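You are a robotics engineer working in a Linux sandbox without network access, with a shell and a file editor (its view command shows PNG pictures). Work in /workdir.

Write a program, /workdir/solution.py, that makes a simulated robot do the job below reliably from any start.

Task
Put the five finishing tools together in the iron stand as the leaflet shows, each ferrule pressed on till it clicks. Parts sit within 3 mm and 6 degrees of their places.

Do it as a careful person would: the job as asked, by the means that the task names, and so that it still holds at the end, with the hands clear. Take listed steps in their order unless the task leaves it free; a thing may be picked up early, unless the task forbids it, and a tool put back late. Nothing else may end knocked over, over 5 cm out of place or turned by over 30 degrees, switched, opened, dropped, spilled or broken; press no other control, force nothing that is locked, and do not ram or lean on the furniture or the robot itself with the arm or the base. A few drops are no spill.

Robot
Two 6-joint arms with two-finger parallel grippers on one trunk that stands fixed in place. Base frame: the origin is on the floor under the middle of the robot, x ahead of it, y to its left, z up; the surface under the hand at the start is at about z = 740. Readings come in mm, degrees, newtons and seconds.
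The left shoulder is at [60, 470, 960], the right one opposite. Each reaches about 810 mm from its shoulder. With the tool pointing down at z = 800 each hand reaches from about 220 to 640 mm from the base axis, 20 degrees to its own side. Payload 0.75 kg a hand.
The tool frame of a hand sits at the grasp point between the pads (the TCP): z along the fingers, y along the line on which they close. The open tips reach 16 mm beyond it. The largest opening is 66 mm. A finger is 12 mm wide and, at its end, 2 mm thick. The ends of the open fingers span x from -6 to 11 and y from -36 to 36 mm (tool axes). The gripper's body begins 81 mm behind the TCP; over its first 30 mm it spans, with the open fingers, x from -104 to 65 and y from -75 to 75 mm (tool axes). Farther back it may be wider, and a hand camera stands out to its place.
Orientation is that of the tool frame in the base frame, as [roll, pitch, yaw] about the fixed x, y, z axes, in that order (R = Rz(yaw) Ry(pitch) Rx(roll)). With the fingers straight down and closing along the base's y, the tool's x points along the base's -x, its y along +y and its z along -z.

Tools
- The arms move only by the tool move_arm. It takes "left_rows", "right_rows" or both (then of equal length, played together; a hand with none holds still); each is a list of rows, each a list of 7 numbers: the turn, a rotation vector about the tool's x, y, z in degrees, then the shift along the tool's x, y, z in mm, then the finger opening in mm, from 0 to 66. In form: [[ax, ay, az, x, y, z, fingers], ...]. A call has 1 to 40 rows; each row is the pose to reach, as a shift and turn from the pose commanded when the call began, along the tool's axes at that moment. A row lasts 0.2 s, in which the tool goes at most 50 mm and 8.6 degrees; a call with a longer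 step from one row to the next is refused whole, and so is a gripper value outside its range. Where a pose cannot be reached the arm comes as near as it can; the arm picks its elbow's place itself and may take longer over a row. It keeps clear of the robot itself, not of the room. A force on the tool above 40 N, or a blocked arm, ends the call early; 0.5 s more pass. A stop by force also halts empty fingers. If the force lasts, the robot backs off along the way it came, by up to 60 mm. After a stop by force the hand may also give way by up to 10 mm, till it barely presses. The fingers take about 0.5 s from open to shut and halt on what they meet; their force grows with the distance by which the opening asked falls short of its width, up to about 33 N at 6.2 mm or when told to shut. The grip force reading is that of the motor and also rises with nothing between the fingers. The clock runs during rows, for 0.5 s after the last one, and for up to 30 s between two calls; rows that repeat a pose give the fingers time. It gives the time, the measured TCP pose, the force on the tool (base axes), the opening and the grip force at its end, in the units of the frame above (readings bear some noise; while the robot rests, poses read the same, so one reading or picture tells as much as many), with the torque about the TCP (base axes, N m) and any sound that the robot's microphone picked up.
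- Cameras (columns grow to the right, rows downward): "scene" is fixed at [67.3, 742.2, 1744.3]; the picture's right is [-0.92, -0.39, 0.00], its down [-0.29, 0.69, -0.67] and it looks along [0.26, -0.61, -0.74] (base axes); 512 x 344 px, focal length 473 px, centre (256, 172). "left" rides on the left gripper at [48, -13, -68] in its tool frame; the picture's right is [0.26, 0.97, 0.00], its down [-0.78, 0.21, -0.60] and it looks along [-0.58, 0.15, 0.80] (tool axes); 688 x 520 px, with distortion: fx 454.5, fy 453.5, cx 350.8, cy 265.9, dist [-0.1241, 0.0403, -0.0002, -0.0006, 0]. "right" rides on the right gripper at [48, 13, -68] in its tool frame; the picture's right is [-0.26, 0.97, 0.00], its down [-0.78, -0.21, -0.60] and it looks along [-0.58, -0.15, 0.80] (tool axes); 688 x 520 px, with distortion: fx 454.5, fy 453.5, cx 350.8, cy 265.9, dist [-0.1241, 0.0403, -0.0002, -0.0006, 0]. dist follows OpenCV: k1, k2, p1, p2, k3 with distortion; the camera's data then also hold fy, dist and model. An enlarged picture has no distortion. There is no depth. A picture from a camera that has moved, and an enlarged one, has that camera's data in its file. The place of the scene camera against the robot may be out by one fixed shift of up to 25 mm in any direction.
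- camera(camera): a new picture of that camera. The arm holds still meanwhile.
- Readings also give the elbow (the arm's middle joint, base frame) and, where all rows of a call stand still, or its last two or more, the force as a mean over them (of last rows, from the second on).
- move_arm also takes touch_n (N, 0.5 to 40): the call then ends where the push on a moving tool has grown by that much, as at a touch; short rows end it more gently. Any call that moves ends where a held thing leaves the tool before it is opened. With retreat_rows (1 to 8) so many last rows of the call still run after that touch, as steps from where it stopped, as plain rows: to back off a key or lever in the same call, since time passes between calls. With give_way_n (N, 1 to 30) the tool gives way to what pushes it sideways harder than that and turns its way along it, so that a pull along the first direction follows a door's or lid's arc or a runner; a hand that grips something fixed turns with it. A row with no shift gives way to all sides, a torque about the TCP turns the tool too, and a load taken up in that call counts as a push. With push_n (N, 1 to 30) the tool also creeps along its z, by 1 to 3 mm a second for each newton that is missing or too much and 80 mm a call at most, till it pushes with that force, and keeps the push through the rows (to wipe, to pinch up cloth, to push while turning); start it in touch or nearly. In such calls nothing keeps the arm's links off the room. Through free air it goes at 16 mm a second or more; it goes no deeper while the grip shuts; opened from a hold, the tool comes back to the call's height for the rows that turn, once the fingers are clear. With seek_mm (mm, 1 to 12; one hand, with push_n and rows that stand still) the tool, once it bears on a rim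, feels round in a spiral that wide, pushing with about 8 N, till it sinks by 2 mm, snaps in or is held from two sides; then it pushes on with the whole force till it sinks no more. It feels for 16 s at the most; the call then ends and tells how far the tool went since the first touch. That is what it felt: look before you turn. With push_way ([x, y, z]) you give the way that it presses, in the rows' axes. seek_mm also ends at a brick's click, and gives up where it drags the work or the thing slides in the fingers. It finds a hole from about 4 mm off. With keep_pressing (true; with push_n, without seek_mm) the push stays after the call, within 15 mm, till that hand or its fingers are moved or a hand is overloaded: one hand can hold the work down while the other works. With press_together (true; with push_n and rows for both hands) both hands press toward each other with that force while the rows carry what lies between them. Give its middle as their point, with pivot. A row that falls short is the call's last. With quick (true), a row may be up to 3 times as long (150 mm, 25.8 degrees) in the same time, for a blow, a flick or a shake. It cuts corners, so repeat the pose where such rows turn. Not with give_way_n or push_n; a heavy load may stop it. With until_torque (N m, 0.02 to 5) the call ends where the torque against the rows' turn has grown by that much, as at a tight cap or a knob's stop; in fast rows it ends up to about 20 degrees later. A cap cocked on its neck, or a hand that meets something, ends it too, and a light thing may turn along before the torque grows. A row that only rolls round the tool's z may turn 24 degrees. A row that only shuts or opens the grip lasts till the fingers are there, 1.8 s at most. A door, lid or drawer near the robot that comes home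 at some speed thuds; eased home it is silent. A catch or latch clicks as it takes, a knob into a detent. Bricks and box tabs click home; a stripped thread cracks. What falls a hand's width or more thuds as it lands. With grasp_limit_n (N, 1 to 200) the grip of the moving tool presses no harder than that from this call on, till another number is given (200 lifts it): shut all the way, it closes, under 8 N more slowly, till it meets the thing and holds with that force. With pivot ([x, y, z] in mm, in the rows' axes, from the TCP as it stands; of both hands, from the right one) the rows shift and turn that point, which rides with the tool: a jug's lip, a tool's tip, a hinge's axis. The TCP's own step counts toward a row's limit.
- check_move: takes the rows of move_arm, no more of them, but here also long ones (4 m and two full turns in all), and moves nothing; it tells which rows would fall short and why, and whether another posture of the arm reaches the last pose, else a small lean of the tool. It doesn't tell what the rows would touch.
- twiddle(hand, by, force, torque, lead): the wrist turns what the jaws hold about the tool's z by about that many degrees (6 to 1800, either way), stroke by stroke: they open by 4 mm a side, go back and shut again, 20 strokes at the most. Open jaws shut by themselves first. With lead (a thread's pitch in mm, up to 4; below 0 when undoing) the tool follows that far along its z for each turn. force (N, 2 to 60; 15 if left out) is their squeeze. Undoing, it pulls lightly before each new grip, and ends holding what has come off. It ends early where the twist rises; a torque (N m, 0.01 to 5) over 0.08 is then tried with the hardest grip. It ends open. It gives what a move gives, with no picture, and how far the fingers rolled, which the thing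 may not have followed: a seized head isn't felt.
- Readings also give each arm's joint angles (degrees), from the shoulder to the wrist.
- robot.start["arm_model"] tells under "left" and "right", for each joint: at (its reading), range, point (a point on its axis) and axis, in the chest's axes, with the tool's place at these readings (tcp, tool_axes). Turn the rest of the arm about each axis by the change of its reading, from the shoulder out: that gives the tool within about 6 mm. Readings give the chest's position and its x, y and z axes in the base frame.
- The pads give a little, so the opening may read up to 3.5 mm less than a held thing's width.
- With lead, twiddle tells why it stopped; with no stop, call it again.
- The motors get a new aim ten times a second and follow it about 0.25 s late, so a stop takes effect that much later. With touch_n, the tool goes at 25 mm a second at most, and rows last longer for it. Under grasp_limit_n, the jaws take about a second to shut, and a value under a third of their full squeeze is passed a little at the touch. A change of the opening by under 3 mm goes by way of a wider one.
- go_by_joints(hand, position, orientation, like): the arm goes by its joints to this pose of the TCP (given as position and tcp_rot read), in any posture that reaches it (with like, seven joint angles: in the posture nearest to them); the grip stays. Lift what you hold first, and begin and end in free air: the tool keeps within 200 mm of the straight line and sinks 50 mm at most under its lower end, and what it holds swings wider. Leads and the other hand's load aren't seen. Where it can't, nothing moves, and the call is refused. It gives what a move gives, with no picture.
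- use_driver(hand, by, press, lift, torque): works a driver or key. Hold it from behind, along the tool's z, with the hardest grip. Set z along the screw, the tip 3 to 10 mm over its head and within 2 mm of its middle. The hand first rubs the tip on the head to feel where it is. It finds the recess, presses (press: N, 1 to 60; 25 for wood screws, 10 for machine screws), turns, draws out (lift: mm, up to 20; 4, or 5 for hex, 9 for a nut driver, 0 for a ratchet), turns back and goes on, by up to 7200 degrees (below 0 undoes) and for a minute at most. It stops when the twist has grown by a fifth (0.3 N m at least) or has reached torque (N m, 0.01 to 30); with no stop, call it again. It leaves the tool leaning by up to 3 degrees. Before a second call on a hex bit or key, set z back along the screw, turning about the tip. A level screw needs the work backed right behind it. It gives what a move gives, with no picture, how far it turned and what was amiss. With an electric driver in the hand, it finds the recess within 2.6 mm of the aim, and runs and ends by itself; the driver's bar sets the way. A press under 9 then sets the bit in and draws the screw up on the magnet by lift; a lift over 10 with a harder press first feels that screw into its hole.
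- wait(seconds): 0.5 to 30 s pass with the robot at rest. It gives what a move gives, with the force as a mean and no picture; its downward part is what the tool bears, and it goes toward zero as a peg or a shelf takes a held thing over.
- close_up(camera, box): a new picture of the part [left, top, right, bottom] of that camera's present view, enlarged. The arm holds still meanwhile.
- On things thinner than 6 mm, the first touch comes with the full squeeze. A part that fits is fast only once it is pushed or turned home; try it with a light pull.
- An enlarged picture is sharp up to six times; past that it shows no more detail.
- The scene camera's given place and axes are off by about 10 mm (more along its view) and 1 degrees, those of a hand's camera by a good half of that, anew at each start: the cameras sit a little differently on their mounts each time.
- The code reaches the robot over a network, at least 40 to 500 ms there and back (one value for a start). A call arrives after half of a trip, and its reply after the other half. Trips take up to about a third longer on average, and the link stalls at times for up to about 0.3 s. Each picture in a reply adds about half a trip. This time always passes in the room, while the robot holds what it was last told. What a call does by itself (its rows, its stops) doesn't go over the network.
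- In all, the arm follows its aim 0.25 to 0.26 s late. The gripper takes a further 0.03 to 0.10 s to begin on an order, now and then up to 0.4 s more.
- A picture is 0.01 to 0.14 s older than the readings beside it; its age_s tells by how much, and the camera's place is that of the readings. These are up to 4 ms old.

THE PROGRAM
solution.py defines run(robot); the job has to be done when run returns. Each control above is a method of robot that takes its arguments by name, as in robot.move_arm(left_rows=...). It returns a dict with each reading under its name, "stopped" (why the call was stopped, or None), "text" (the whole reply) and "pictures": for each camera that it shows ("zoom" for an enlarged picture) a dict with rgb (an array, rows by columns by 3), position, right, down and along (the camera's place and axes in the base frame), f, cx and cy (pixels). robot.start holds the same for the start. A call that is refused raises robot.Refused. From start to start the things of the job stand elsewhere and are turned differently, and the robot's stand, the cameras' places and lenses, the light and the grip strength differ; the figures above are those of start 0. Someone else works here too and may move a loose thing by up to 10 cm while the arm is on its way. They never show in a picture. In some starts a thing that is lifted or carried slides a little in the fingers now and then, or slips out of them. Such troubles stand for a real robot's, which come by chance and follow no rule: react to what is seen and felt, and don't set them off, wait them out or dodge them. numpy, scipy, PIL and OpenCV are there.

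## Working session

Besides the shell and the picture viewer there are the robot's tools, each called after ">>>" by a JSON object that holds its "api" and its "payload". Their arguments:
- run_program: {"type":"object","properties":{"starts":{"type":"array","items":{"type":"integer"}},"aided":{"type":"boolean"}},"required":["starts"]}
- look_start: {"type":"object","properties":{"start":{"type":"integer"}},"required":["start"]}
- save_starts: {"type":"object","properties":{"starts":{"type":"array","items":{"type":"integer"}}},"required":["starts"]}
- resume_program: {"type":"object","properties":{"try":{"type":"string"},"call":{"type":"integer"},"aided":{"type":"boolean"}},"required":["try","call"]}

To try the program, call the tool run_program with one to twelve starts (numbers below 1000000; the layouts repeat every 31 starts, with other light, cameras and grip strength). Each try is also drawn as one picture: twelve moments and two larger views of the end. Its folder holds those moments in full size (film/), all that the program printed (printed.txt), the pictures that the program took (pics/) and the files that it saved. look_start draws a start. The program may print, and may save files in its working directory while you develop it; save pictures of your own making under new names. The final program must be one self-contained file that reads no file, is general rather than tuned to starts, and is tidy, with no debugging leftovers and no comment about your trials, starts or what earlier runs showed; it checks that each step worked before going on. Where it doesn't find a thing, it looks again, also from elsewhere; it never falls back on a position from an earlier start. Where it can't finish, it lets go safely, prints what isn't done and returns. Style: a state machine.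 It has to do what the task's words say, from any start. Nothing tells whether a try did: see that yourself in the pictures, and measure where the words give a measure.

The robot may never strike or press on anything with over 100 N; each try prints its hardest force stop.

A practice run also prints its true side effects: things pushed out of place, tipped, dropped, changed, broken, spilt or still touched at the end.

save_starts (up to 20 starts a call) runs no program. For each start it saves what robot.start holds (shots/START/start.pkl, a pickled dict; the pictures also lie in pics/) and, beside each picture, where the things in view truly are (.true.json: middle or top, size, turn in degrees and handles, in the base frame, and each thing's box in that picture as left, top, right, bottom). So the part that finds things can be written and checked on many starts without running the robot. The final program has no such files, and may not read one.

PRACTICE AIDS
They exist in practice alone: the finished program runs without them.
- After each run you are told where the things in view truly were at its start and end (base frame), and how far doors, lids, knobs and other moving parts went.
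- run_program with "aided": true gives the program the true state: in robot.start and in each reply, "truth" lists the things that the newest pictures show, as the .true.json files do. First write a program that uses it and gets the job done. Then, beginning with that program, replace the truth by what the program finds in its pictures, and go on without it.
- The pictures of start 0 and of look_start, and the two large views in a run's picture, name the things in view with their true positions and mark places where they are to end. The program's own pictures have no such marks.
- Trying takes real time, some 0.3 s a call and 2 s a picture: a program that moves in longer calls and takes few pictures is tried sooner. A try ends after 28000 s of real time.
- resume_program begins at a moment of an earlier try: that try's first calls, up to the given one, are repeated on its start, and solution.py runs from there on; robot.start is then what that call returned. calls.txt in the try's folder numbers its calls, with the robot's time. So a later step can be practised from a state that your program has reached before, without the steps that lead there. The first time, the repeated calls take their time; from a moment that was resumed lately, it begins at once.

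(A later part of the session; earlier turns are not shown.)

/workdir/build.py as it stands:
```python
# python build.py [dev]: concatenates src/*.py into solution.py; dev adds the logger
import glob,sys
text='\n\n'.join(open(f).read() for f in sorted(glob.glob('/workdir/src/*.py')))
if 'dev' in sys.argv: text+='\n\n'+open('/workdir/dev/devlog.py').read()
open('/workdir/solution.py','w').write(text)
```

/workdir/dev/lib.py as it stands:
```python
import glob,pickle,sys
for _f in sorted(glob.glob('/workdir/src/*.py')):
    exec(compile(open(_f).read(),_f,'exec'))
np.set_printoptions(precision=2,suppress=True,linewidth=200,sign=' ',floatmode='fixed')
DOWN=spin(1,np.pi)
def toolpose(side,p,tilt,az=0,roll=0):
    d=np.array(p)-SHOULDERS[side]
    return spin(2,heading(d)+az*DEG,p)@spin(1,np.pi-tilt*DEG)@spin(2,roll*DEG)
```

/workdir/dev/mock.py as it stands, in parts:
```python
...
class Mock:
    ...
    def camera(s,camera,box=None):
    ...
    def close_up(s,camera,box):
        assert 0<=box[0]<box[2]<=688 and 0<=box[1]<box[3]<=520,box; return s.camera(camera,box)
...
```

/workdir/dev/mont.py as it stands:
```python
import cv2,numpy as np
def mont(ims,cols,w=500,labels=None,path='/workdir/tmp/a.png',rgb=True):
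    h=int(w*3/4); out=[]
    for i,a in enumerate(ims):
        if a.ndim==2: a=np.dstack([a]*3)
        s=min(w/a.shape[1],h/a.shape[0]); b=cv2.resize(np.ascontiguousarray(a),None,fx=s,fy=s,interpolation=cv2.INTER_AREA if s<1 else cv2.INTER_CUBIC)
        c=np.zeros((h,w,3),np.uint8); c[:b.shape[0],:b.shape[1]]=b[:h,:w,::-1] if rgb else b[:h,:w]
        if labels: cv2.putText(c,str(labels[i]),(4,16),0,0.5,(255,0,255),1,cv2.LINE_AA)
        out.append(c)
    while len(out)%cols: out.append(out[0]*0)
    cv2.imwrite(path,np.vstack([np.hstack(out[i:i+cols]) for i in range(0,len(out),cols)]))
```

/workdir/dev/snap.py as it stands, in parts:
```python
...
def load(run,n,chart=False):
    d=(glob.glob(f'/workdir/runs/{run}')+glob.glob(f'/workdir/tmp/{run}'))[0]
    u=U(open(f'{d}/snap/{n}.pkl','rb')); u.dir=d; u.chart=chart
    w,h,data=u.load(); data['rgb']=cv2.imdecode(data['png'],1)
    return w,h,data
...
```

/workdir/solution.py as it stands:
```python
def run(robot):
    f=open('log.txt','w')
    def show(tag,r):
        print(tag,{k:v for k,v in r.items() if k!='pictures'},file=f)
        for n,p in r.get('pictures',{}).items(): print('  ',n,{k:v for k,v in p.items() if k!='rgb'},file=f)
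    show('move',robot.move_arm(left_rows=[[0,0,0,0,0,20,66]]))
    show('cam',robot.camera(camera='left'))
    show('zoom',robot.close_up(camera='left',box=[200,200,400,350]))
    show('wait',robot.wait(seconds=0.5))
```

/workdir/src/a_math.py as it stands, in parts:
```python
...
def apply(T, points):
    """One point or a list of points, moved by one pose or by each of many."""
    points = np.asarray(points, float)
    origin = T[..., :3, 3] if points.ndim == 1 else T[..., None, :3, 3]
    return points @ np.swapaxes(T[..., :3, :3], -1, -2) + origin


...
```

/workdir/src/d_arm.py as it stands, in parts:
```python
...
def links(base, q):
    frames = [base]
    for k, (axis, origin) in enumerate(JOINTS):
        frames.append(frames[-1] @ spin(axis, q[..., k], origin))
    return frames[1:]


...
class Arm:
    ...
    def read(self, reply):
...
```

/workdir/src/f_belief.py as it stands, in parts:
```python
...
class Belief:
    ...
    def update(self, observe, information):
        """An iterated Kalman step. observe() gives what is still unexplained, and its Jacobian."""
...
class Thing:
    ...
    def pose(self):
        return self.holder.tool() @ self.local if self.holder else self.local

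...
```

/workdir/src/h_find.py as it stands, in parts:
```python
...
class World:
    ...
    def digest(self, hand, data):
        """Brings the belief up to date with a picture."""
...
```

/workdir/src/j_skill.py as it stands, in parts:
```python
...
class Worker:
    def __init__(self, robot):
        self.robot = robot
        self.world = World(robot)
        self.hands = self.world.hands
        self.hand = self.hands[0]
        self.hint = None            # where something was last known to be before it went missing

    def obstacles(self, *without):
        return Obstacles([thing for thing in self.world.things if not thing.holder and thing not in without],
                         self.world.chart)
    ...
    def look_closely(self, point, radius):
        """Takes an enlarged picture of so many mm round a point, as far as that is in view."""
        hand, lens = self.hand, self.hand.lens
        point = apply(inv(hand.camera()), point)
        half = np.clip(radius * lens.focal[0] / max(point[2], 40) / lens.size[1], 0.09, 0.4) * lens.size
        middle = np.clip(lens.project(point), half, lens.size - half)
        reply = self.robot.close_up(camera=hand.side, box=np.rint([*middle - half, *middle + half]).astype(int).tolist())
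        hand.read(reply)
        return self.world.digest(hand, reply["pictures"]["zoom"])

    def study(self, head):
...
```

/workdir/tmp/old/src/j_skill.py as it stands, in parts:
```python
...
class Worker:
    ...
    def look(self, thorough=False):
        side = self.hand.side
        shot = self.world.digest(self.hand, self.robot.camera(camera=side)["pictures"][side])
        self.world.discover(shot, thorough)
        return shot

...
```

```bash
cd /workdir; cat dev/snap.py; ls runs/019_start0/snap | wc -l; cat > /tmp/t.py <<'EOF'
import sys,pickle; sys.path.insert(0,'dev')
from lib import *
np.set_printoptions(precision=2,suppress=True,linewidth=200)
class Dummy:
    def __setstate__(s,d): s.__dict__.update(d)
class U(pickle.Unpickler):
    def persistent_load(s,p): return Dummy if p[0]=='class' else None
def given(d):
    u,_,v=np.linalg.svd(np.c_[d['right'],d['down'],d['along']]); return pose(u@v,d['position'])
for run in ('019_start0','019_start9'):
  D={'left':[],'right':[]}
  for n in range(1,260):
    try: w,h,d=U(open(f'runs/{run}/snap/{n}.pkl','rb')).load()
    except FileNotFoundError: continue
    D[h.side].append((links(h.base,h.q)[-1],given(d),'dist' in d,bool(h.load)))
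  for side,L in D.items():
    m=np.array([47.53,-12.62 if side=='left' else 12.62,-67.82])
    r=np.array([G[:3,3]-apply(T,m) for T,G,_,_ in L]); ld=np.array([l[3] for l in L])
    print(run,side,len(r),'median',np.median(r,0)); e=r-np.median(r,0)
    print(np.percentile(e,[2,10,25,75,90,98],axis=0).T)
EOF
OMP_NUM_THREADS=1 python /tmp/t.py
```

```text
import sys,os,pickle,glob
sys.path.insert(0,'/workdir/dev')
from lib import *
from mont import mont
import lib
KINDS={'stand':STAND,'handle':HANDLE,'ferrule':FERRULE,**HEADS}
class U(pickle.Unpickler):
    def persistent_load(s,p):
        if p[0]=='kind': return KINDS[p[1]]
        if p[0]=='class': return getattr(lib,p[1])
        if p[0]=='chart':
            c=Chart()
            if s.chart:
                z=np.load(s.dir+'/chart.npz'); c.clutter=z['clutter']; c.wall=z['wall'].astype(np.float32)
            return c
        return None
_blank=Chart()
def load(run,n,chart=False):
    d=(glob.glob(f'/workdir/runs/{run}')+glob.glob(f'/workdir/tmp/{run}'))[0]
    u=U(open(f'{d}/snap/{n}.pkl','rb')); u.dir=d; u.chart=chart
    w,h,data=u.load(); data['rgb']=cv2.imdecode(data['png'],1)
    return w,h,data
def draw(shot,things,scale=1,gam=.7):
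    im=cv2.resize((255*(shot.picture.rgb/255.)**gam).astype(np.uint8),None,fx=scale,fy=scale,interpolation=cv2.INTER_CUBIC)
    shot.settle()
    for t in things:
        X,u,n=shot.outline(t.kind.shape,t.pose,shot.screens(t,t.pose))
        for a in u: cv2.circle(im,tuple(int(v) for v in np.round(((a+.5)*scale-.5)*8)),8,(0,255,255) if not t.holder else (255,0,255),-1,cv2.LINE_AA,3)
    return im
def view(run,n,scale=1):
    w,h,d=load(run,n); sh=w.digest(h,d)
    return draw(sh,w.things+[sh.fingers],scale)
if __name__=='__main__':
    ns=sys.argv[2:]
    mont([view(sys.argv[1],n) for n in ns],min(2,len(ns)) if len(ns)<5 else 3,688 if len(ns)<5 else 560,ns)
311
019_start0 left 158 median [-1.06 -0.16  0.38]
[[-0.30 -0.19 -0.11  0.10  0.24  1.69]
 [-0.39 -0.22 -0.11  0.12  0.23  0.47]
 [-0.38 -0.23 -0.12  0.10  0.22  0.37]]
019_start0 right 101 median [-0.63 -0.60  0.11]
[[-0.32 -0.22 -0.11  0.14  0.37  0.66]
 [-0.48 -0.30 -0.12  0.11  0.20  0.40]
 [-0.59 -0.22 -0.12  0.13  0.24  0.36]]
019_start9 left 234 median [-1.60 -0.15  0.51]
[[-0.33 -0.21 -0.10  0.10  0.19  0.45]
 [-0.40 -0.20 -0.10  0.12  0.28  0.59]
 [-0.48 -0.27 -0.11  0.13  0.22  0.39]]
019_start9 right 25 median [-0.92 -0.85  0.18]
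[[-0.27 -0.18 -0.13  0.16  0.51  1.14]
 [-0.66 -0.45 -0.12  0.07  0.14  0.34]
 [-0.59 -0.28 -0.15  0.22  0.25  0.30]]
```

```bash
cd /workdir; python - <<'EOF'
import re
p='src/j_skill.py'; s=open(p).read()
s=s.replace('''        hand = self.hand
        reply = self.robot.camera(camera=hand.side)
        hand.read(reply)
        shot = self.world.digest(hand, reply["pictures"][hand.side])
''','''        side = self.hand.side
        shot = self.world.digest(self.hand, self.robot.camera(camera=side)["pictures"][side])
''')
s=s.replace('''        reply = self.robot.close_up(camera=hand.side, box=np.rint([*middle - half, *middle + half]).astype(int).tolist())
        hand.read(reply)
        return self.world.digest(hand, reply["pictures"]["zoom"])
''','''        box = np.rint([*middle - half, *middle + half]).astype(int).tolist()
        return self.world.digest(hand, self.robot.close_up(camera=hand.side, box=box)["pictures"]["zoom"])
''')
open(p,'w').write(s)
EOF
sed -i 's/_CAP=float(_os.environ.get(.CAP.,75\*60))/_CAP=float(open("\/workdir\/tmp\/CAP").read())*60/' dev/devlog.py; echo 2 > tmp/CAP; python build.py dev; grep -n "_CAP=" solution.py; ls tmp/STOP
```

```text
2453:_LOG=[None]; _N=[0,0,0.0]; _U=np.array([1,1,1,DEG,DEG,DEG]); _T0=[0]; _F=[None]; _CAP=float(open("/workdir/tmp/CAP").read())*60; _CALLS=3200ls: cannot access 'tmp/STOP': No such file or directory
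```

>>> {"api": "run_program", "payload": {"starts": [32]}}

```text
start 32: the program ran to its end; ended at 104 s after 54 calls; force stops 0; side effects: none; picture: runs/023_start32/film.png
truly, at the start (base frame, mm): iron tool stand middle [511.0, 54.0, 757.0], turned 91.0 degrees; red handle middle [453.0, 27.0, 785.0], turned 44.0 degrees; star head middle [410.0, -40.0, 749.0], turned -110.0 degrees; yellow handle middle [479.0, 271.0, 785.0], turned -82.0 degrees; ring head middle [575.0, -49.0, 748.0], turned 138.0 degrees; green handle middle [444.0, 128.0, 785.0], turned 112.0 degrees; bar head middle [573.0, -135.0, 762.0], turned 45.0 degrees; blue handle middle [581.0, 272.0, 785.0], turned 86.0 degrees; cross head middle [338.0, 108.0, 748.0], turned 30.0 degrees; white handle middle [358.0, 30.0, 785.0], turned 171.0 degrees; triangle head middle [563.0, -212.0, 750.0], turned 93.0 degrees; ferrule middle [313.0, -19.0, 747.0], turned -166.0 degrees; ferrule middle [395.0, -92.0, 747.0], turned 161.0 degrees; ferrule middle [631.0, -238.0, 747.0], turned 18.0 degrees; ferrule middle [574.0, 113.0, 747.0], turned -169.0 degrees; ferrule middle [360.0, -229.0, 747.0], turned 90.0 degrees
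truly, at the end (base frame, mm): iron tool stand middle [511.0, 54.0, 757.0], turned 91.0 degrees; red handle middle [453.0, 27.0, 785.0], turned 44.0 degrees; star head middle [410.0, -40.0, 749.0], turned -110.0 degrees; yellow handle middle [479.0, 271.0, 785.0], turned -82.0 degrees; green handle middle [444.0, 128.0, 785.0], turned 112.0 degrees; cross head middle [338.0, 108.0, 748.0], turned 30.0 degrees; white handle middle [358.0, 30.0, 785.0], turned 171.0 degrees; ferrule middle [313.0, -19.0, 747.0], turned -166.0 degrees; ferrule middle [395.0, -92.0, 747.0], turned 161.0 degrees; ferrule middle [631.0, -238.0, 747.0], turned 18.0 degrees; ferrule middle [574.0, 113.0, 747.0], turned -169.0 degrees; ferrule middle [360.0, -229.0, 747.0], turned 90.0 degrees; red wedge middle [435.0, 445.0, 751.0], turned -90.0 degrees; letter m type middle [435.0, 370.0, 752.0], turned -90.0 degrees; letter b type middle [500.0, 445.0, 752.0], turned 0.0 degrees; wooden spacer middle [500.0, 355.0, 750.0], turned -90.0 degrees
```

```bash
cd /workdir; cut -c1-200 runs/023_start32/log.txt | tail -32; echo 60 > tmp/CAP
```

```text
[25 t48 c11]  pic13 wide r stan:0.82/7.3 gree:0.81/6.5 whit:0.69/6.2 red:0.84/6.9 star:0.73/7.2 ring:0.58/6.5 ferr:0.65/7.6 ferr:0.70/7.0
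[27 t51 c12]  pic14 wide r stan:0.85/1.8 gree:0.79/1.5 whit:0.76/1.9 red:0.76/1.8 blue:0.80/1.3 star:0.70/2.2 cros:0.73/1.6 ring:0.63/2.3 ferr:0.71/2.3 ferr:0.57/1.7 ferr:0.60/2.1
[27 t51 c12]   new ferrule [ 356.0 -233.9  746.8] tilt 0
[28 t51 c12]  pic15 zoom r star:0.81/0.2 ferr:0.81/0.3
[28 t51 c13]   ident star [407.1 -45.1 748.4] 1 | 4.8 2.5 1.1 2.7 2.7
[30 t55 c13]  pic16 wide r stan:0.82/0.2 ferr:0.72/0.3 ferr:0.72/0.4 ferr:0.59/0.4
[30 t55 c13]   new triangle [ 562.0 -214.5  750.4] tilt 88
[31 t55 c14]  pic17 zoom r tria:0.68/2.5
[31 t55 c14]   ident triangle [ 560.4 -218.4  748.9] 1 | 1.8 1.6 1.6 1.4 4.0
[33 t59 c14]  pic18 wide r stan:0.86/0.5 red:0.74/0.5 tria:0.63/0.4 star:0.65/0.4 ferr:0.63/0.4 ferr:0.75/1.2 ferr:0.63/0.5
[34 t59 c15]  pic19 zoom r tria:0.82/0.1
[34 t59 c15]   ident triangle [ 560.6 -218.2  749.0] 2 | 4.5 3.8 3.4 4.1 9.1
[36 t63 c15]  pic20 wide r tria:0.70/0.4 ring:0.76/0.3 ferr:0.74/0.5
[38 t66 c16]  pic21 wide r stan:0.74/0.6 gree:0.87/0.5 red:0.81/0.5 tria:0.79/0.7 ring:0.68/0.9 ferr:0.60/0.5 ferr:0.73/0.9
[38 t66 c17] FIND_STAND 
[38 t66 c17] CHOOSE 
[38 t66 c17] SEARCH ["the green tool's bar"]
[41 t77 c18]  pic22 wide l stan:0.81/0.0 gree:0.85/0.0 whit:0.78/0.0 red:0.87/0.0 star:0.78/0.3 ferr:0.72/0.0 ferr:0.87/0.1 ferr:0.61/0.1
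[42 t77 c18]  pic23 zoom l tria:x1
[42 t77 c18]   ident triangle [ 561.5 -218.1  749.5] 2 | 4.5 3.8 3.4 4.1 9.1
[44 t81 c19]  pic24 wide l stan:0.88/0.0 gree:0.86/0.0 whit:0.83/0.0 red:0.87/0.0 yell:0.82/0.0 blue:0.91/0.1 star:0.75/0.0 cros:0.72/0.1 ring:0.76/0.3 ferr:0.57/0.0 ferr:0.73/0.0 ferr:0.64/0.0 tria:x
[45 t81 c19]  pic25 zoom l stan:0.76/0.0 ring:0.75/0.6 tria:x1
[45 t81 c19]   ident ring [574.3 -54.3 747.4] 3 | 8.4 12.6 6.4 8.9 7.5
[46 t81 c19]  pic26 zoom l cros:0.77/0.2
[46 t81 c20]   ident cross [337.3 104.1 748.2] 3 | 11.9 12.1 7.3 13.7 9.9
[48 t85 c20]  pic27 wide l stan:0.72/0.0 gree:0.88/0.0 whit:0.75/0.0 red:0.78/0.0 yell:0.87/0.0 blue:0.86/0.0 star:0.59/2.2 cros:0.73/0.1 ring:0.76/0.1 ferr:0.81/0.0 ferr:0.52/0.0 tria:x1
[49 t85 c21]  pic28 zoom l stan:0.95/0.0 red:0.68/0.0 star:0.71/0.9 ferr:0.95/0.1
[49 t85 c21]   ident star [408.6 -43.9 748.7] 2 | 8.1 4.5 2.5 4.8 4.1
[51 t89 c21]  pic29 wide l stan:0.80/0.0 gree:0.81/0.0 whit:0.83/0.0 red:0.83/0.0 yell:0.78/0.0 blue:0.88/0.1 star:0.63/0.1 cros:0.65/0.1 ring:0.70/0.0 ferr:0.56/0.0 tria:x1
[53 t98 c27]  pic30 wide l stan:0.92/0.0 gree:0.93/0.0 yell:0.75/0.0 cros:0.59/0.0
[55 t104 c29] CAPPED
[55 t104 c29] END real 2 min, rss 227 MB
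```

>>> {"api": "run_program", "payload": {"starts": [32,33,35,38,42,48,49,50,54,58]}}

```text
start 32: the program ran to its end; ended at 983 s after 614 calls; force stops 0; side effects: none; picture: runs/024_start32/film.png
truly, at the start (base frame, mm): iron tool stand middle [511.0, 54.0, 757.0], turned 91.0 degrees; red handle middle [453.0, 27.0, 785.0], turned 44.0 degrees; star head middle [410.0, -40.0, 749.0], turned -110.0 degrees; yellow handle middle [479.0, 271.0, 785.0], turned -82.0 degrees; ring head middle [575.0, -49.0, 748.0], turned 138.0 degrees; green handle middle [444.0, 128.0, 785.0], turned 112.0 degrees; bar head middle [573.0, -135.0, 762.0], turned 45.0 degrees; blue handle middle [581.0, 272.0, 785.0], turned 86.0 degrees; cross head middle [338.0, 108.0, 748.0], turned 30.0 degrees; white handle middle [358.0, 30.0, 785.0], turned 171.0 degrees; triangle head middle [563.0, -212.0, 750.0], turned 93.0 degrees; ferrule middle [313.0, -19.0, 747.0], turned -166.0 degrees; ferrule middle [395.0, -92.0, 747.0], turned 161.0 degrees; ferrule middle [631.0, -238.0, 747.0], turned 18.0 degrees; ferrule middle [574.0, 113.0, 747.0], turned -169.0 degrees; ferrule middle [360.0, -229.0, 747.0], turned 90.0 degrees
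truly, at the end (base frame, mm): iron tool stand middle [511.0, 54.0, 757.0], turned 91.0 degrees; red handle middle [512.0, -46.0, 795.0], turned 34.0 degrees; yellow handle middle [511.0, 4.0, 795.0], turned 114.0 degrees; ring head middle [512.0, 4.0, 845.0], turned 139.0 degrees; green handle middle [511.0, 54.0, 795.0], turned 105.0 degrees; blue handle middle [510.0, 104.0, 795.0], turned 61.0 degrees; cross head middle [338.0, 108.0, 748.0], turned 30.0 degrees; white handle middle [511.0, 154.0, 795.0], turned -170.0 degrees; triangle head middle [563.0, -212.0, 750.0], turned 93.0 degrees; ferrule middle [511.0, 54.0, 833.0], turned -146.0 degrees; ferrule middle [512.0, -46.0, 833.0], turned -167.0 degrees; ferrule middle [511.0, 4.0, 833.0], turned 41.0 degrees; ferrule middle [510.0, 104.0, 833.0], turned 124.0 degrees; ferrule middle [511.0, 154.0, 833.0], turned -173.0 degrees; red wedge middle [435.0, 445.0, 751.0], turned -90.0 degrees; banded wax cake middle [445.0, -460.0, 748.0], turned -94.0 degrees
Not done: the green tool's bar, the blue tool's cross, the white tool's triangle

start 33: the program ran to its end; ended at 787 s after 507 calls; force stops 0; side effects: none; picture: runs/024_start33/film.png
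truly, at the start (base frame, mm): iron tool stand middle [514.0, 38.0, 757.0], turned -91.0 degrees; red handle middle [449.0, 114.0, 785.0], turned -64.0 degrees; star head middle [606.0, -228.0, 749.0], turned -5.0 degrees; yellow handle middle [578.0, 224.0, 785.0], turned -41.0 degrees; ring head middle [257.0, -13.0, 748.0], turned 12.0 degrees; green handle middle [448.0, 230.0, 785.0], turned -108.0 degrees; bar head middle [569.0, -128.0, 746.0], turned -97.0 degrees; blue handle middle [429.0, 169.0, 785.0], turned -84.0 degrees; cross head middle [376.0, -31.0, 748.0], turned 176.0 degrees; white handle middle [415.0, 65.0, 785.0], turned 73.0 degrees; triangle head middle [509.0, -227.0, 750.0], turned 61.0 degrees; ferrule middle [339.0, 53.0, 747.0], turned -171.0 degrees; ferrule middle [580.0, 107.0, 747.0], turned -154.0 degrees; ferrule middle [377.0, 286.0, 747.0], turned -133.0 degrees; ferrule middle [358.0, -267.0, 747.0], turned -116.0 degrees; ferrule middle [375.0, 119.0, 747.0], turned -133.0 degrees
truly, at the end (base frame, mm): iron tool stand middle [514.0, 38.0, 757.0], turned -91.0 degrees; red handle middle [516.0, 138.0, 795.0], turned -64.0 degrees; star head middle [515.0, 137.0, 845.0], turned 125.0 degrees; yellow handle middle [515.0, 89.0, 795.0], turned -107.0 degrees; ring head middle [515.0, 89.0, 845.0], turned 122.0 degrees; green handle middle [514.0, 39.0, 795.0], turned -133.0 degrees; bar head middle [569.0, -128.0, 746.0], turned -97.0 degrees; blue handle middle [513.0, -11.0, 795.0], turned -150.0 degrees; cross head middle [376.0, -31.0, 748.0], turned 176.0 degrees; white handle middle [512.0, -61.0, 795.0], turned 53.0 degrees; triangle head middle [509.0, -227.0, 750.0], turned 61.0 degrees; ferrule middle [513.0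, -11.0, 833.0], turned -147.0 degrees; ferrule middle [515.0, 89.0, 833.0], turned 154.0 degrees; ferrule middle [514.0, 39.0, 833.0], turned 87.0 degrees; ferrule middle [512.0, -61.0, 833.0], turned -76.0 degrees; ferrule middle [516.0, 138.0, 833.0], turned -74.0 degrees
Not done: the green tool's bar, the blue tool's cross, the white tool's triangle

start 35: the program ran to its end; ended at 1412 s after 1006 calls; force stops 0; side effects: none; picture: runs/024_start35/film.png
truly, at the start (base frame, mm): iron tool stand middle [512.0, 122.0, 757.0], turned -88.0 degrees; red handle middle [324.0, 344.0, 785.0], turned 10.0 degrees; star head middle [405.0, 101.0, 749.0], turned 75.0 degrees; yellow handle middle [554.0, 415.0, 785.0], turned -49.0 degrees; ring head middle [535.0, -26.0, 748.0], turned 12.0 degrees; green handle middle [446.0, 250.0, 785.0], turned 79.0 degrees; bar head middle [409.0, -153.0, 746.0], turned -178.0 degrees; blue handle middle [385.0, 346.0, 785.0], turned 134.0 degrees; cross head middle [405.0, 167.0, 748.0], turned 85.0 degrees; white handle middle [644.0, 382.0, 785.0], turned -12.0 degrees; triangle head middle [333.0, -118.0, 750.0], turned 162.0 degrees; ferrule middle [509.0, 313.0, 747.0], turned -82.0 degrees; ferrule middle [271.0, -20.0, 747.0], turned -64.0 degrees; ferrule middle [584.0, 116.0, 747.0], turned 96.0 degrees; ferrule middle [315.0, 152.0, 747.0], turned 84.0 degrees; ferrule middle [355.0, 220.0, 747.0], turned 96.0 degrees
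truly, at the end (base frame, mm): iron tool stand middle [512.0, 122.0, 757.0], turned -88.0 degrees; red handle middle [507.0, 222.0, 795.0], turned 75.0 degrees; yellow handle middle [510.0, 173.0, 795.0], turned -56.0 degrees; ring head middle [509.0, 173.0, 845.0], turned -142.0 degrees; green handle middle [512.0, 122.0, 795.0], turned 66.0 degrees; blue handle middle [514.0, 72.0, 795.0], turned 112.0 degrees; cross head middle [514.0, 72.0, 845.0], turned 92.0 degrees; white handle middle [515.0, 22.0, 795.0], turned -89.0 degrees; triangle head middle [515.0, 19.0, 845.0], turned 164.0 degrees; ferrule middle [510.0, 173.0, 833.0], turned -130.0 degrees; ferrule middle [515.0, 22.0, 833.0], turned 0.0 degrees; ferrule middle [507.0, 222.0, 833.0], turned 134.0 degrees; ferrule middle [514.0, 72.0, 833.0], turned 140.0 degrees; ferrule middle [512.0, 122.0, 833.0], turned -144.0 degrees; letter m type middle [435.0, 470.0, 752.0], turned -90.0 degrees; brown mailer left inner wall middle [285.0, -469.0, 741.0], turned to -0.0 degrees (shut 90.0, open 0.0)
truly, parts that move: brown mailer left inner wall turns from 90 (shut) to 0 (open) degrees: -0 at the start, -0 to -0 on the way, -0 at the end
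Not done: the white tool's triangle

start 38: the program ran to its end; ended at 1064 s after 665 calls; force stops 0; side effects: none; picture: runs/024_start38/film.png
truly, at the start (base frame, mm): iron tool stand middle [510.0, 30.0, 757.0], turned -90.0 degrees; red handle middle [573.0, 51.0, 785.0], turned 13.0 degrees; star head middle [437.0, -13.0, 749.0], turned -32.0 degrees; yellow handle middle [423.0, 55.0, 785.0], turned -66.0 degrees; ring head middle [281.0, 75.0, 748.0], turned -143.0 degrees; green handle middle [422.0, 264.0, 785.0], turned 164.0 degrees; bar head middle [293.0, -132.0, 750.0], turned -171.0 degrees; blue handle middle [454.0, 135.0, 785.0], turned -172.0 degrees; cross head middle [353.0, -56.0, 748.0], turned -81.0 degrees; white handle middle [318.0, 236.0, 785.0], turned 111.0 degrees; triangle head middle [519.0, -242.0, 750.0], turned -48.0 degrees; ferrule middle [534.0, 245.0, 747.0], turned -146.0 degrees; ferrule middle [297.0, -164.0, 747.0], turned 108.0 degrees; ferrule middle [558.0, 188.0, 747.0], turned -151.0 degrees; ferrule middle [332.0, 90.0, 747.0], turned -115.0 degrees; ferrule middle [582.0, 143.0, 747.0], turned -82.0 degrees
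truly, at the end (base frame, mm): iron tool stand middle [510.0, 30.0, 757.0], turned -90.0 degrees; red handle middle [510.0, 130.0, 795.0], turned 13.0 degrees; star head middle [509.0, 129.0, 845.0], turned 126.0 degrees; yellow handle middle [510.0, 80.0, 795.0], turned -60.0 degrees; ring head middle [510.0, 80.0, 845.0], turned 132.0 degrees; green handle middle [510.0, 30.0, 795.0], turned 150.0 degrees; bar head middle [510.0, 30.0, 845.0], turned 90.0 degrees; blue handle middle [510.0, -20.0, 795.0], turned -136.0 degrees; cross head middle [510.0, -20.0, 845.0], turned 90.0 degrees; white handle middle [510.0, -70.0, 795.0], turned -114.0 degrees; triangle head middle [509.0, -73.0, 845.0], turned 149.0 degrees; ferrule middle [510.0, 130.0, 833.0], turned 171.0 degrees; ferrule middle [510.0, -70.0, 833.0], turned -22.0 degrees; ferrule middle [510.0, 80.0, 833.0], turned -114.0 degrees; ferrule middle [510.0, -20.0, 833.0], turned -95.0 degrees; ferrule middle [510.0, 30.0, 833.0], turned -70.0 degrees
truly, parts that move: brown mailer left inner wall turns from 90 (shut) to 0 (open) degrees: -0 at the start, -0 to -0 on the way, -0 at the end

start 42: the program ran to its end; ended at 1565 s after 748 calls; force stops 0; side effects: none; picture: runs/024_start42/film.png
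truly, at the start (base frame, mm): iron tool stand middle [513.0, 241.0, 757.0], turned 175.0 degrees; red handle middle [601.0, 308.0, 785.0], turned 103.0 degrees; star head middle [561.0, -186.0, 749.0], turned -102.0 degrees; yellow handle middle [382.0, 163.0, 785.0], turned 112.0 degrees; ring head middle [544.0, -134.0, 748.0], turned 85.0 degrees; green handle middle [522.0, 178.0, 785.0], turned -179.0 degrees; bar head middle [395.0, -48.0, 746.0], turned 1.0 degrees; blue handle middle [379.0, 375.0, 785.0], turned -142.0 degrees; cross head middle [421.0, -161.0, 748.0], turned -169.0 degrees; white handle middle [453.0, 370.0, 785.0], turned 163.0 degrees; triangle head middle [506.0, 34.0, 750.0], turned -23.0 degrees; ferrule middle [592.0, 168.0, 747.0], turned -95.0 degrees; ferrule middle [548.0, 133.0, 747.0], turned 75.0 degrees; ferrule middle [502.0, 307.0, 747.0], turned 89.0 degrees; ferrule middle [597.0, 105.0, 747.0], turned -119.0 degrees; ferrule middle [500.0, 128.0, 747.0], turned -165.0 degrees
truly, at the end (base frame, mm): iron tool stand middle [513.0, 241.0, 757.0], turned 175.0 degrees; red handle middle [613.0, 232.0, 795.0], turned 97.0 degrees; star head middle [613.0, 233.0, 845.0], turned 31.0 degrees; yellow handle middle [563.0, 236.0, 795.0], turned 144.0 degrees; ring head middle [563.0, 236.0, 845.0], turned 148.0 degrees; green handle middle [513.0, 241.0, 795.0], turned 38.0 degrees; bar head middle [384.0, -18.0, 746.0], turned 18.0 degrees; blue handle middle [463.0, 246.0, 795.0], turned -153.0 degrees; cross head middle [421.0, -161.0, 748.0], turned -169.0 degrees; white handle middle [413.0, 250.0, 795.0], turned 1.0 degrees; triangle head middle [506.0, 34.0, 750.0], turned -23.0 degrees; ferrule middle [413.0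, 250.0, 833.0], turned -124.0 degrees; ferrule middle [513.0, 241.0, 833.0], turned -109.0 degrees; ferrule middle [463.0, 246.0, 833.0], turned -43.0 degrees; ferrule middle [563.0, 236.0, 833.0], turned -93.0 degrees; ferrule middle [613.0, 232.0, 833.0], turned 170.0 degrees
truly, parts that move: brown mailer left inner wall turns from 90 (shut) to 0 (open) degrees: -0 at the start, -0 to -0 on the way, -0 at the end
Not done: the green tool's bar, the blue tool's cross, the white tool's triangle

start 48: the program ran to its end; ended at 609 s after 377 calls; force stops 0; side effects: none; picture: runs/024_start48/film.png
truly, at the start (base frame, mm): iron tool stand middle [611.0, 62.0, 757.0], turned 82.0 degrees; red handle middle [666.0, 406.0, 785.0], turned -125.0 degrees; star head middle [490.0, -51.0, 749.0], turned -105.0 degrees; yellow handle middle [334.0, 244.0, 785.0], turned -56.0 degrees; ring head middle [470.0, -198.0, 748.0], turned 36.0 degrees; green handle middle [537.0, 200.0, 785.0], turned 109.0 degrees; bar head middle [323.0, -98.0, 746.0], turned -123.0 degrees; blue handle middle [586.0, 246.0, 785.0], turned 152.0 degrees; cross head middle [377.0, 5.0, 748.0], turned 157.0 degrees; white handle middle [530.0, 264.0, 785.0], turned -21.0 degrees; triangle head middle [523.0, 51.0, 750.0], turned -39.0 degrees; ferrule middle [576.0, 349.0, 747.0], turned 61.0 degrees; ferrule middle [425.0, 95.0, 747.0], turned -105.0 degrees; ferrule middle [680.0, -213.0, 747.0], turned -147.0 degrees; ferrule middle [493.0, 121.0, 747.0], turned 150.0 degrees; ferrule middle [529.0, 309.0, 747.0], turned 84.0 degrees
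truly, at the end (base frame, mm): iron tool stand middle [611.0, 62.0, 757.0], turned 82.0 degrees; red handle middle [777.0, 347.0, 752.0], turned -15.0 degrees; star head middle [490.0, -51.0, 749.0], turned -105.0 degrees; yellow handle middle [603.0, 13.0, 795.0], turned -167.0 degrees; ring head middle [470.0, -198.0, 748.0], turned 36.0 degrees; green handle middle [611.0, 62.0, 795.0], turned 70.0 degrees; blue handle middle [618.0, 112.0, 795.0], turned 141.0 degrees; cross head middle [377.0, 5.0, 748.0], turned 157.0 degrees; white handle middle [625.0, 161.0, 795.0], turned -26.0 degrees; triangle head middle [523.0, 51.0, 750.0], turned -39.0 degrees; ferrule middle [576.0, 349.0, 747.0], turned 61.0 degrees; ferrule middle [425.0, 95.0, 747.0], turned -105.0 degrees; ferrule middle [493.0, 121.0, 747.0], turned 150.0 degrees; ferrule middle [529.0, 309.0, 747.0], turned 84.0 degrees; brown mailer left inner wall middle [335.0, -519.0, 741.0], turned to -0.0 degrees (shut 90.0, open 0.0); brown mailer left wall top middle [335.0, -550.0, 741.0], turned to -0.0 degrees (shut 90.0, open 0.0)
truly, parts that move: brown mailer left inner wall turns from 90 (shut) to 0 (open) degrees: -0 at the start, -0 to -0 on the way, -0 at the end; brown mailer left wall top turns from 90 (shut) to 0 (open) degrees: -0 at the start, -0 to -0 on the way, -0 at the end
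Not done: the red tool's handle, the red tool's ferrule, the yellow tool's ferrule, the green tool's ferrule, the blue tool's ferrule, the white tool's ferrule, the red tool's star, the yellow tool's ring, the green tool's bar, the blue tool's cross, the white tool's triangle

start 49: the program ran to its end; ended at 965 s after 618 calls; force stops 0; side effects: none; picture: runs/024_start49/film.png
truly, at the start (base frame, mm): iron tool stand middle [510.0, 30.0, 757.0], turned -90.0 degrees; red handle middle [410.0, 243.0, 785.0], turned 114.0 degrees; star head middle [579.0, -252.0, 749.0], turned -111.0 degrees; yellow handle middle [436.0, 134.0, 785.0], turned -98.0 degrees; ring head middle [370.0, 142.0, 748.0], turned -5.0 degrees; green handle middle [616.0, 294.0, 785.0], turned -173.0 degrees; bar head middle [666.0, -214.0, 746.0], turned -170.0 degrees; blue handle middle [486.0, 204.0, 785.0], turned -102.0 degrees; cross head middle [326.0, -80.0, 748.0], turned -70.0 degrees; white handle middle [376.0, 26.0, 785.0], turned -103.0 degrees; triangle head middle [561.0, -48.0, 750.0], turned -179.0 degrees; ferrule middle [428.0, 324.0, 747.0], turned -123.0 degrees; ferrule middle [305.0, 28.0, 747.0], turned 154.0 degrees; ferrule middle [410.0, -44.0, 747.0], turned -5.0 degrees; ferrule middle [503.0, -273.0, 747.0], turned 97.0 degrees; ferrule middle [290.0, 151.0, 747.0], turned -5.0 degrees
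truly, at the end (base frame, mm): iron tool stand middle [510.0, 30.0, 757.0], turned -90.0 degrees; red handle middle [510.0, 130.0, 795.0], turned 98.0 degrees; star head middle [509.0, 129.0, 845.0], turned 126.0 degrees; yellow handle middle [510.0, 80.0, 795.0], turned -124.0 degrees; ring head middle [510.0, 80.0, 845.0], turned 128.0 degrees; green handle middle [510.0, 30.0, 795.0], turned -161.0 degrees; bar head middle [510.0, 30.0, 845.0], turned 91.0 degrees; blue handle middle [510.0, -20.0, 795.0], turned 24.0 degrees; cross head middle [510.0, -20.0, 845.0], turned 180.0 degrees; white handle middle [510.0, -70.0, 795.0], turned -113.0 degrees; triangle head middle [561.0, -48.0, 750.0], turned -179.0 degrees; ferrule middle [510.0, 80.0, 833.0], turned 100.0 degrees; ferrule middle [510.0, -20.0, 833.0], turned 168.0 degrees; ferrule middle [510.0, 130.0, 833.0], turned 15.0 degrees; ferrule middle [510.0, -70.0, 833.0], turned 123.0 degrees; ferrule middle [510.0, 30.0, 833.0], turned 75.0 degrees
truly, parts that move: brown mailer left inner wall turns from 90 (shut) to 0 (open) degrees: -0 at the start, -0 to -0 on the way, -0 at the end
Not done: the white tool's triangle

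start 50: the program ran to its end; ended at 1407 s after 773 calls; force stops 0; side effects: none; picture: runs/024_start50/film.png
truly, at the start (base frame, mm): iron tool stand middle [527.0, 75.0, 757.0], turned -76.0 degrees; red handle middle [615.0, 41.0, 785.0], turned -152.0 degrees; star head middle [341.0, 74.0, 749.0], turned 59.0 degrees; yellow handle middle [648.0, 332.0, 785.0], turned -53.0 degrees; ring head middle [434.0, -28.0, 748.0], turned 9.0 degrees; green handle middle [314.0, 327.0, 785.0], turned 124.0 degrees; bar head middle [630.0, 142.0, 746.0], turned -83.0 degrees; blue handle middle [397.0, 262.0, 785.0], turned 178.0 degrees; cross head middle [524.0, -169.0, 748.0], turned 43.0 degrees; white handle middle [302.0, 175.0, 785.0], turned 164.0 degrees; triangle head middle [617.0, -24.0, 750.0], turned -165.0 degrees; ferrule middle [439.0, 286.0, 747.0], turned 168.0 degrees; ferrule middle [531.0, 280.0, 747.0], turned 47.0 degrees; ferrule middle [623.0, -188.0, 747.0], turned -84.0 degrees; ferrule middle [312.0, -118.0, 747.0], turned -4.0 degrees; letter m type middle [485.0, 420.0, 752.0], turned -90.0 degrees
truly, at the end (base frame, mm): iron tool stand middle [526.0, 75.0, 757.0], turned -76.0 degrees; red handle middle [501.0, 172.0, 795.0], turned -65.0 degrees; star head middle [501.0, 174.0, 845.0], turned -3.0 degrees; yellow handle middle [515.0, 124.0, 795.0], turned -107.0 degrees; ring head middle [515.0, 124.0, 845.0], turned 128.0 degrees; green handle middle [527.0, 75.0, 795.0], turned 3.0 degrees; bar head middle [526.0, 75.0, 845.0], turned 102.0 degrees; blue handle middle [539.0, 27.0, 795.0], turned 47.0 degrees; cross head middle [539.0, 27.0, 845.0], turned -167.0 degrees; white handle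 middle [551.0, -21.0, 795.0], turned 135.0 degrees; triangle head middle [617.0, -24.0, 750.0], turned -165.0 degrees; ferrule middle [527.0, 75.0, 833.0], turned 163.0 degrees; ferrule middle [501.0, 172.0, 833.0], turned 129.0 degrees; ferrule middle [515.0, 124.0, 833.0], turned -24.0 degrees; ferrule middle [551.0, -21.0, 833.0], turned -75.0 degrees; ferrule middle [539.0, 27.0, 833.0], turned 48.0 degrees
truly, parts that move: brown mailer left inner wall turns from 90 (shut) to 0 (open) degrees: -0 at the start, -0 to -0 on the way, -0 at the end; brown mailer left outer wall turns from 90 (shut) to 0 (open) degrees: -0 at the start, -0 to -0 on the way, -0 at the end; brown mailer left front ear turns from 90 (shut) to 0 (open) degrees: -0 at the start, -0 to -0 on the way, -0 at the end; brown mailer left lid wing turns from 90 (shut) to 0 (open) degrees: 0 at the start, 0 to 0 on the way, 0 at the end
Not done: the white tool's triangle

start 54: the program ran to its end; ended at 897 s after 610 calls; force stops 0; side effects: none; picture: runs/024_start54/film.png
truly, at the start (base frame, mm): iron tool stand middle [341.0, -84.0, 757.0], turned 173.0 degrees; red handle middle [447.0, 237.0, 785.0], turned 124.0 degrees; star head middle [412.0, 130.0, 749.0], turned -2.0 degrees; yellow handle middle [580.0, -42.0, 785.0], turned -9.0 degrees; ring head middle [546.0, 34.0, 748.0], turned 69.0 degrees; green handle middle [626.0, 321.0, 785.0], turned 61.0 degrees; bar head middle [518.0, -47.0, 746.0], turned -107.0 degrees; blue handle middle [535.0, 288.0, 785.0], turned 124.0 degrees; cross head middle [554.0, -264.0, 748.0], turned -74.0 degrees; white handle middle [487.0, 107.0, 785.0], turned -143.0 degrees; triangle head middle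 [355.0, -238.0, 750.0], turned 132.0 degrees; ferrule middle [510.0, 186.0, 747.0], turned -67.0 degrees; ferrule middle [537.0, 118.0, 747.0], turned 171.0 degrees; ferrule middle [351.0, 116.0, 747.0], turned 74.0 degrees; ferrule middle [313.0, 76.0, 747.0], turned 96.0 degrees; ferrule middle [554.0, 165.0, 747.0], turned 33.0 degrees
truly, at the end (base frame, mm): iron tool stand middle [341.0, -84.0, 757.0], turned 173.0 degrees; red handle middle [441.0, -97.0, 795.0], turned -4.0 degrees; star head middle [440.0, -95.0, 845.0], turned 29.0 degrees; yellow handle middle [391.0, -91.0, 795.0], turned -113.0 degrees; ring head middle [391.0, -91.0, 845.0], turned 21.0 degrees; green handle middle [342.0, -84.0, 795.0], turned 14.0 degrees; bar head middle [342.0, -84.0, 845.0], turned 173.0 degrees; blue handle middle [292.0, -78.0, 795.0], turned 75.0 degrees; cross head middle [292.0, -78.0, 845.0], turned 172.0 degrees; white handle middle [242.0, -72.0, 795.0], turned -173.0 degrees; triangle head middle [241.0, -75.0, 845.0], turned 171.0 degrees; ferrule middle [441.0, -97.0, 833.0], turned 17.0 degrees; ferrule middle [391.0, -91.0, 833.0], turned 176.0 degrees; ferrule middle [292.0, -78.0, 833.0], turned -147.0 degrees; ferrule middle [242.0, -72.0, 833.0], turned 131.0 degrees; ferrule middle [342.0, -84.0, 833.0], turned -9.0 degrees

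start 58: the program ran to its end; ended at 945 s after 673 calls; force stops 0; side effects: none; picture: runs/024_start58/film.png
truly, at the start (base frame, mm): iron tool stand middle [538.0, 82.0, 757.0], turned -91.0 degrees; red handle middle [468.0, 18.0, 785.0], turned -148.0 degrees; star head middle [462.0, -216.0, 749.0], turned -124.0 degrees; yellow handle middle [609.0, 364.0, 785.0], turned 53.0 degrees; ring head middle [398.0, -76.0, 748.0], turned -70.0 degrees; green handle middle [398.0, 358.0, 785.0], turned 167.0 degrees; bar head middle [643.0, -191.0, 746.0], turned 15.0 degrees; blue handle middle [412.0, 154.0, 785.0], turned 49.0 degrees; cross head middle [630.0, 147.0, 748.0], turned 0.0 degrees; white handle middle [355.0, 53.0, 785.0], turned 83.0 degrees; triangle head middle [392.0, -155.0, 750.0], turned -176.0 degrees; ferrule middle [624.0, 31.0, 747.0], turned 33.0 degrees; ferrule middle [338.0, 159.0, 747.0], turned -61.0 degrees; ferrule middle [462.0, 117.0, 747.0], turned -66.0 degrees; ferrule middle [592.0, -27.0, 747.0], turned 75.0 degrees; ferrule middle [364.0, 246.0, 747.0], turned 66.0 degrees
truly, at the end (base frame, mm): iron tool stand middle [538.0, 82.0, 757.0], turned -91.0 degrees; red handle middle [540.0, 182.0, 795.0], turned -129.0 degrees; star head middle [540.0, 183.0, 845.0], turned -19.0 degrees; yellow handle middle [539.0, 132.0, 795.0], turned 10.0 degrees; ring head middle [539.0, 132.0, 845.0], turned 172.0 degrees; green handle middle [538.0, 82.0, 795.0], turned 84.0 degrees; bar head middle [643.0, -191.0, 746.0], turned 15.0 degrees; blue handle middle [538.0, 33.0, 795.0], turned -35.0 degrees; cross head middle [630.0, 147.0, 748.0], turned 0.0 degrees; triangle head middle [392.0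, -155.0, 750.0], turned -176.0 degrees; ferrule middle [538.0, 82.0, 833.0], turned -113.0 degrees; ferrule middle [540.0, 182.0, 833.0], turned -53.0 degrees; ferrule middle [539.0, 132.0, 833.0], turned -17.0 degrees; brown mailer left inner wall middle [335.0, -519.0, 741.0], turned to -0.0 degrees (shut 90.0, open 0.0); brown mailer left wall top middle [335.0, -550.0, 741.0], turned to -0.0 degrees (shut 90.0, open 0.0); brown mailer left outer wall middle [335.0, -583.0, 741.0], turned to -0.0 degrees (shut 90.0, open 0.0)
truly, parts that move: brown mailer left inner wall turns from 90 (shut) to 0 (open) degrees: -0 at the start, -0 to -0 on the way, -0 at the end; brown mailer left wall top turns from 90 (shut) to 0 (open) degrees: -0 at the start, -0 to -0 on the way, -0 at the end; brown mailer left outer wall turns from 90 (shut) to 0 (open) degrees: -0 at the start, -0 to -0 on the way, -0 at the end
Not done: the green tool's bar, the blue tool's cross, the white tool's triangle
```

```bash
cd /workdir; for s in 32 33 35 38 42 48 49 50 54 58; do echo == $s; grep -E "MISHAP|STOPPED|REFUSED|SEARCH|forget|MEND|END|FETCH|RELAY|CRASH" runs/024_start$s/log.txt | cut -c1-130 | awk '{k=$4" "$5" "$6; if(k==p){n++}else{if(n)print "   x"n; print; n=0}; p=k}' | tail -22; done
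```

```text
== 32
[39 t77 c24] SEARCH ["the green tool's bar"]
[70 t141 c49]   forget triangle [ 560.6 -219.3  749.4]
[76 t157 c59] PICK ring[573.6 -55.4 747.9] right cost 10.1 lean 101 cant 0 FETCH
[89 t182 c60] RELAY 
[152 t291 c82]   forget bar [ 560.4 -218.7  747.8]
[449 t686 c123]   forget triangle [ 559.9 -218.8  749.5]
[458 t703 c124]   forget bar [489.3 441.9 762.7]
[574 t844 c146] SEARCH ["the green tool's bar", "the white tool's triangle"]
[614 t983 c214] END real 22 min, rss 339 MB
== 33
[507 t787 c100] END real 17 min, rss 231 MB
== 35
[171 t282 c53] RELAY 
[183 t297 c58] PICK triangle[ 329.3 -117.4  751.1] right cost 8.1 lean 88 cant 0 FETCH
[197 t324 c61] RELAY 
[210 t341 c66] PICK cross[402.1 164.9 748.3] left cost 8.0 lean 77f cant 0 FETCH
[226 t370 c68] RELAY 
[238 t389 c73] PICK cross[334.9  -0.3 748.0] left cost 12.0 lean 77f cant 0 FETCH
[255 t411 c76] RELAY 
[268 t427 c80] PICK ring[531.8 -28.0 748.0] left cost 20.6 lean 49f cant -22 FETCH
[273 t435 c82] MISHAP grip something is in the way
[277 t441 c84] PICK cross[336.0  -1.2 747.9] left cost 16.0 lean 77f cant 0 FETCH
[293 t462 c88] RELAY 
[308 t480 c91] PICK ring[531.9 -28.0 747.9] left cost 19.6 lean 48f cant -26 FETCH
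[332 t507 c93] RELAY 
[914 t1276 c193] MEND the white tool's triangle
[928 t1301 c196] MISHAP grip the fingers missed the part
[934 t1306 c198] MEND the white tool's triangle
[949 t1325 c201] MISHAP grip the fingers missed the part
[955 t1331 c203] MEND the white tool's triangle
[966 t1347 c205] MISHAP grip the fingers missed the part
[972 t1352 c207] MEND the white tool's triangle
[983 t1368 c210] MISHAP grip the fingers missed the part
[1006 t1412 c227] END real 30 min, rss 215 MB
== 38
[39 t77 c25] SEARCH ["the white tool's handle", "the green tool's bar"]
[516 t808 c118]   forget bar [ 291.9 -133.8  746.7]
[516 t808 c118] MISHAP grip the part is not to be seen
[520 t816 c119] SEARCH ["the green tool's bar"]
[570 t898 c128]   forget cross [351.6 -57.9 748.0]
[571 t898 c130] MISHAP grip the part is not to be seen
[575 t906 c132] SEARCH ["the blue tool's cross"]
[665 t1064 c171] END real 24 min, rss 225 MB
== 42
[390 t689 c81] MISHAP pick_up the part slipped out
[390 t689 c81]   forget bar [396.6 -49.4 780.4]
[391 t690 c81] STOPPED stopped in row 1 (left hand): the held thing left the tool; the commanded pose is now the measured one
[393 t693 c81] MISHAP recover the move was stopped
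[399 t702 c82] SEARCH ["the green tool's bar"]
[422 t736 c89] RELAY 
[435 t755 c91] SEARCH ["the green tool's bar"]
[499 t920 c136] RELAY 
[517 t963 c139]   forget ring [319.4  -1.8 748.0]
[518 t963 c140] MISHAP grip the part is not to be seen
[574 t1070 c151] RELAY 
   x1
[649 t1206 c168] SEARCH ["the green tool's bar"]
[663 t1257 c189]   forget bar [493.3 456.2 761.8]
[677 t1314 c218]   forget ring [552.3 542.8 748.1]
[698 t1398 c259] SEARCH ["the green tool's bar"]
[730 t1501 c307]   forget bar [530.6 465.1 755.5]
[748 t1565 c323] END real 31 min, rss 270 MB
== 48
[71 t130 c29] MISHAP grip the fingers missed the part
   x1
[110 t183 c35]   forget red handle [662.3 413.7 785.0]
[111 t183 c36] MISHAP grip the part is not to be seen
[115 t190 c38] SEARCH ["the red tool's handle"]
[183 t329 c51] MISHAP grip the part has moved
   x1
[204 t360 c53]   forget red handle [721.0 372.2 757.4]
[205 t360 c53] MISHAP grip the part is not to be seen
[209 t366 c54] SEARCH ["the red tool's handle"]
[377 t609 c78] END real 12 min, rss 200 MB
== 49
[163 t271 c54]   forget bar [ 666.6 -208.0  746.5]
[187 t298 c58] SEARCH ["the green tool's bar"]
[529 t807 c113] RELAY 
[544 t844 c120] MISHAP grip the part has moved
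[618 t965 c135] END real 21 min, rss 226 MB
== 50
[41 t90 c24] PICK bar[635.0 120.6 745.8] left cost 11.1 lean 62 cant 0 FETCH
[64 t131 c26] RELAY 
[773 t1407 c148] END real 28 min, rss 226 MB
== 54
[610 t897 c119] END real 20 min, rss 227 MB
== 58
[40 t75 c24] PICK ferrule[595.3 -19.8 746.7] right cost 22.1 lean 37 cant 17 FETCH
[61 t101 c26] RELAY 
[73 t123 c29] PICK ferrule[626.7  39.3 746.7] left cost 13.2 lean 38f cant 4 FETCH
[89 t153 c31] RELAY 
   x1
[621 t867 c115] MISHAP travel there is no way
   x40
[673 t945 c168] END real 22 min, rss 225 MB
```

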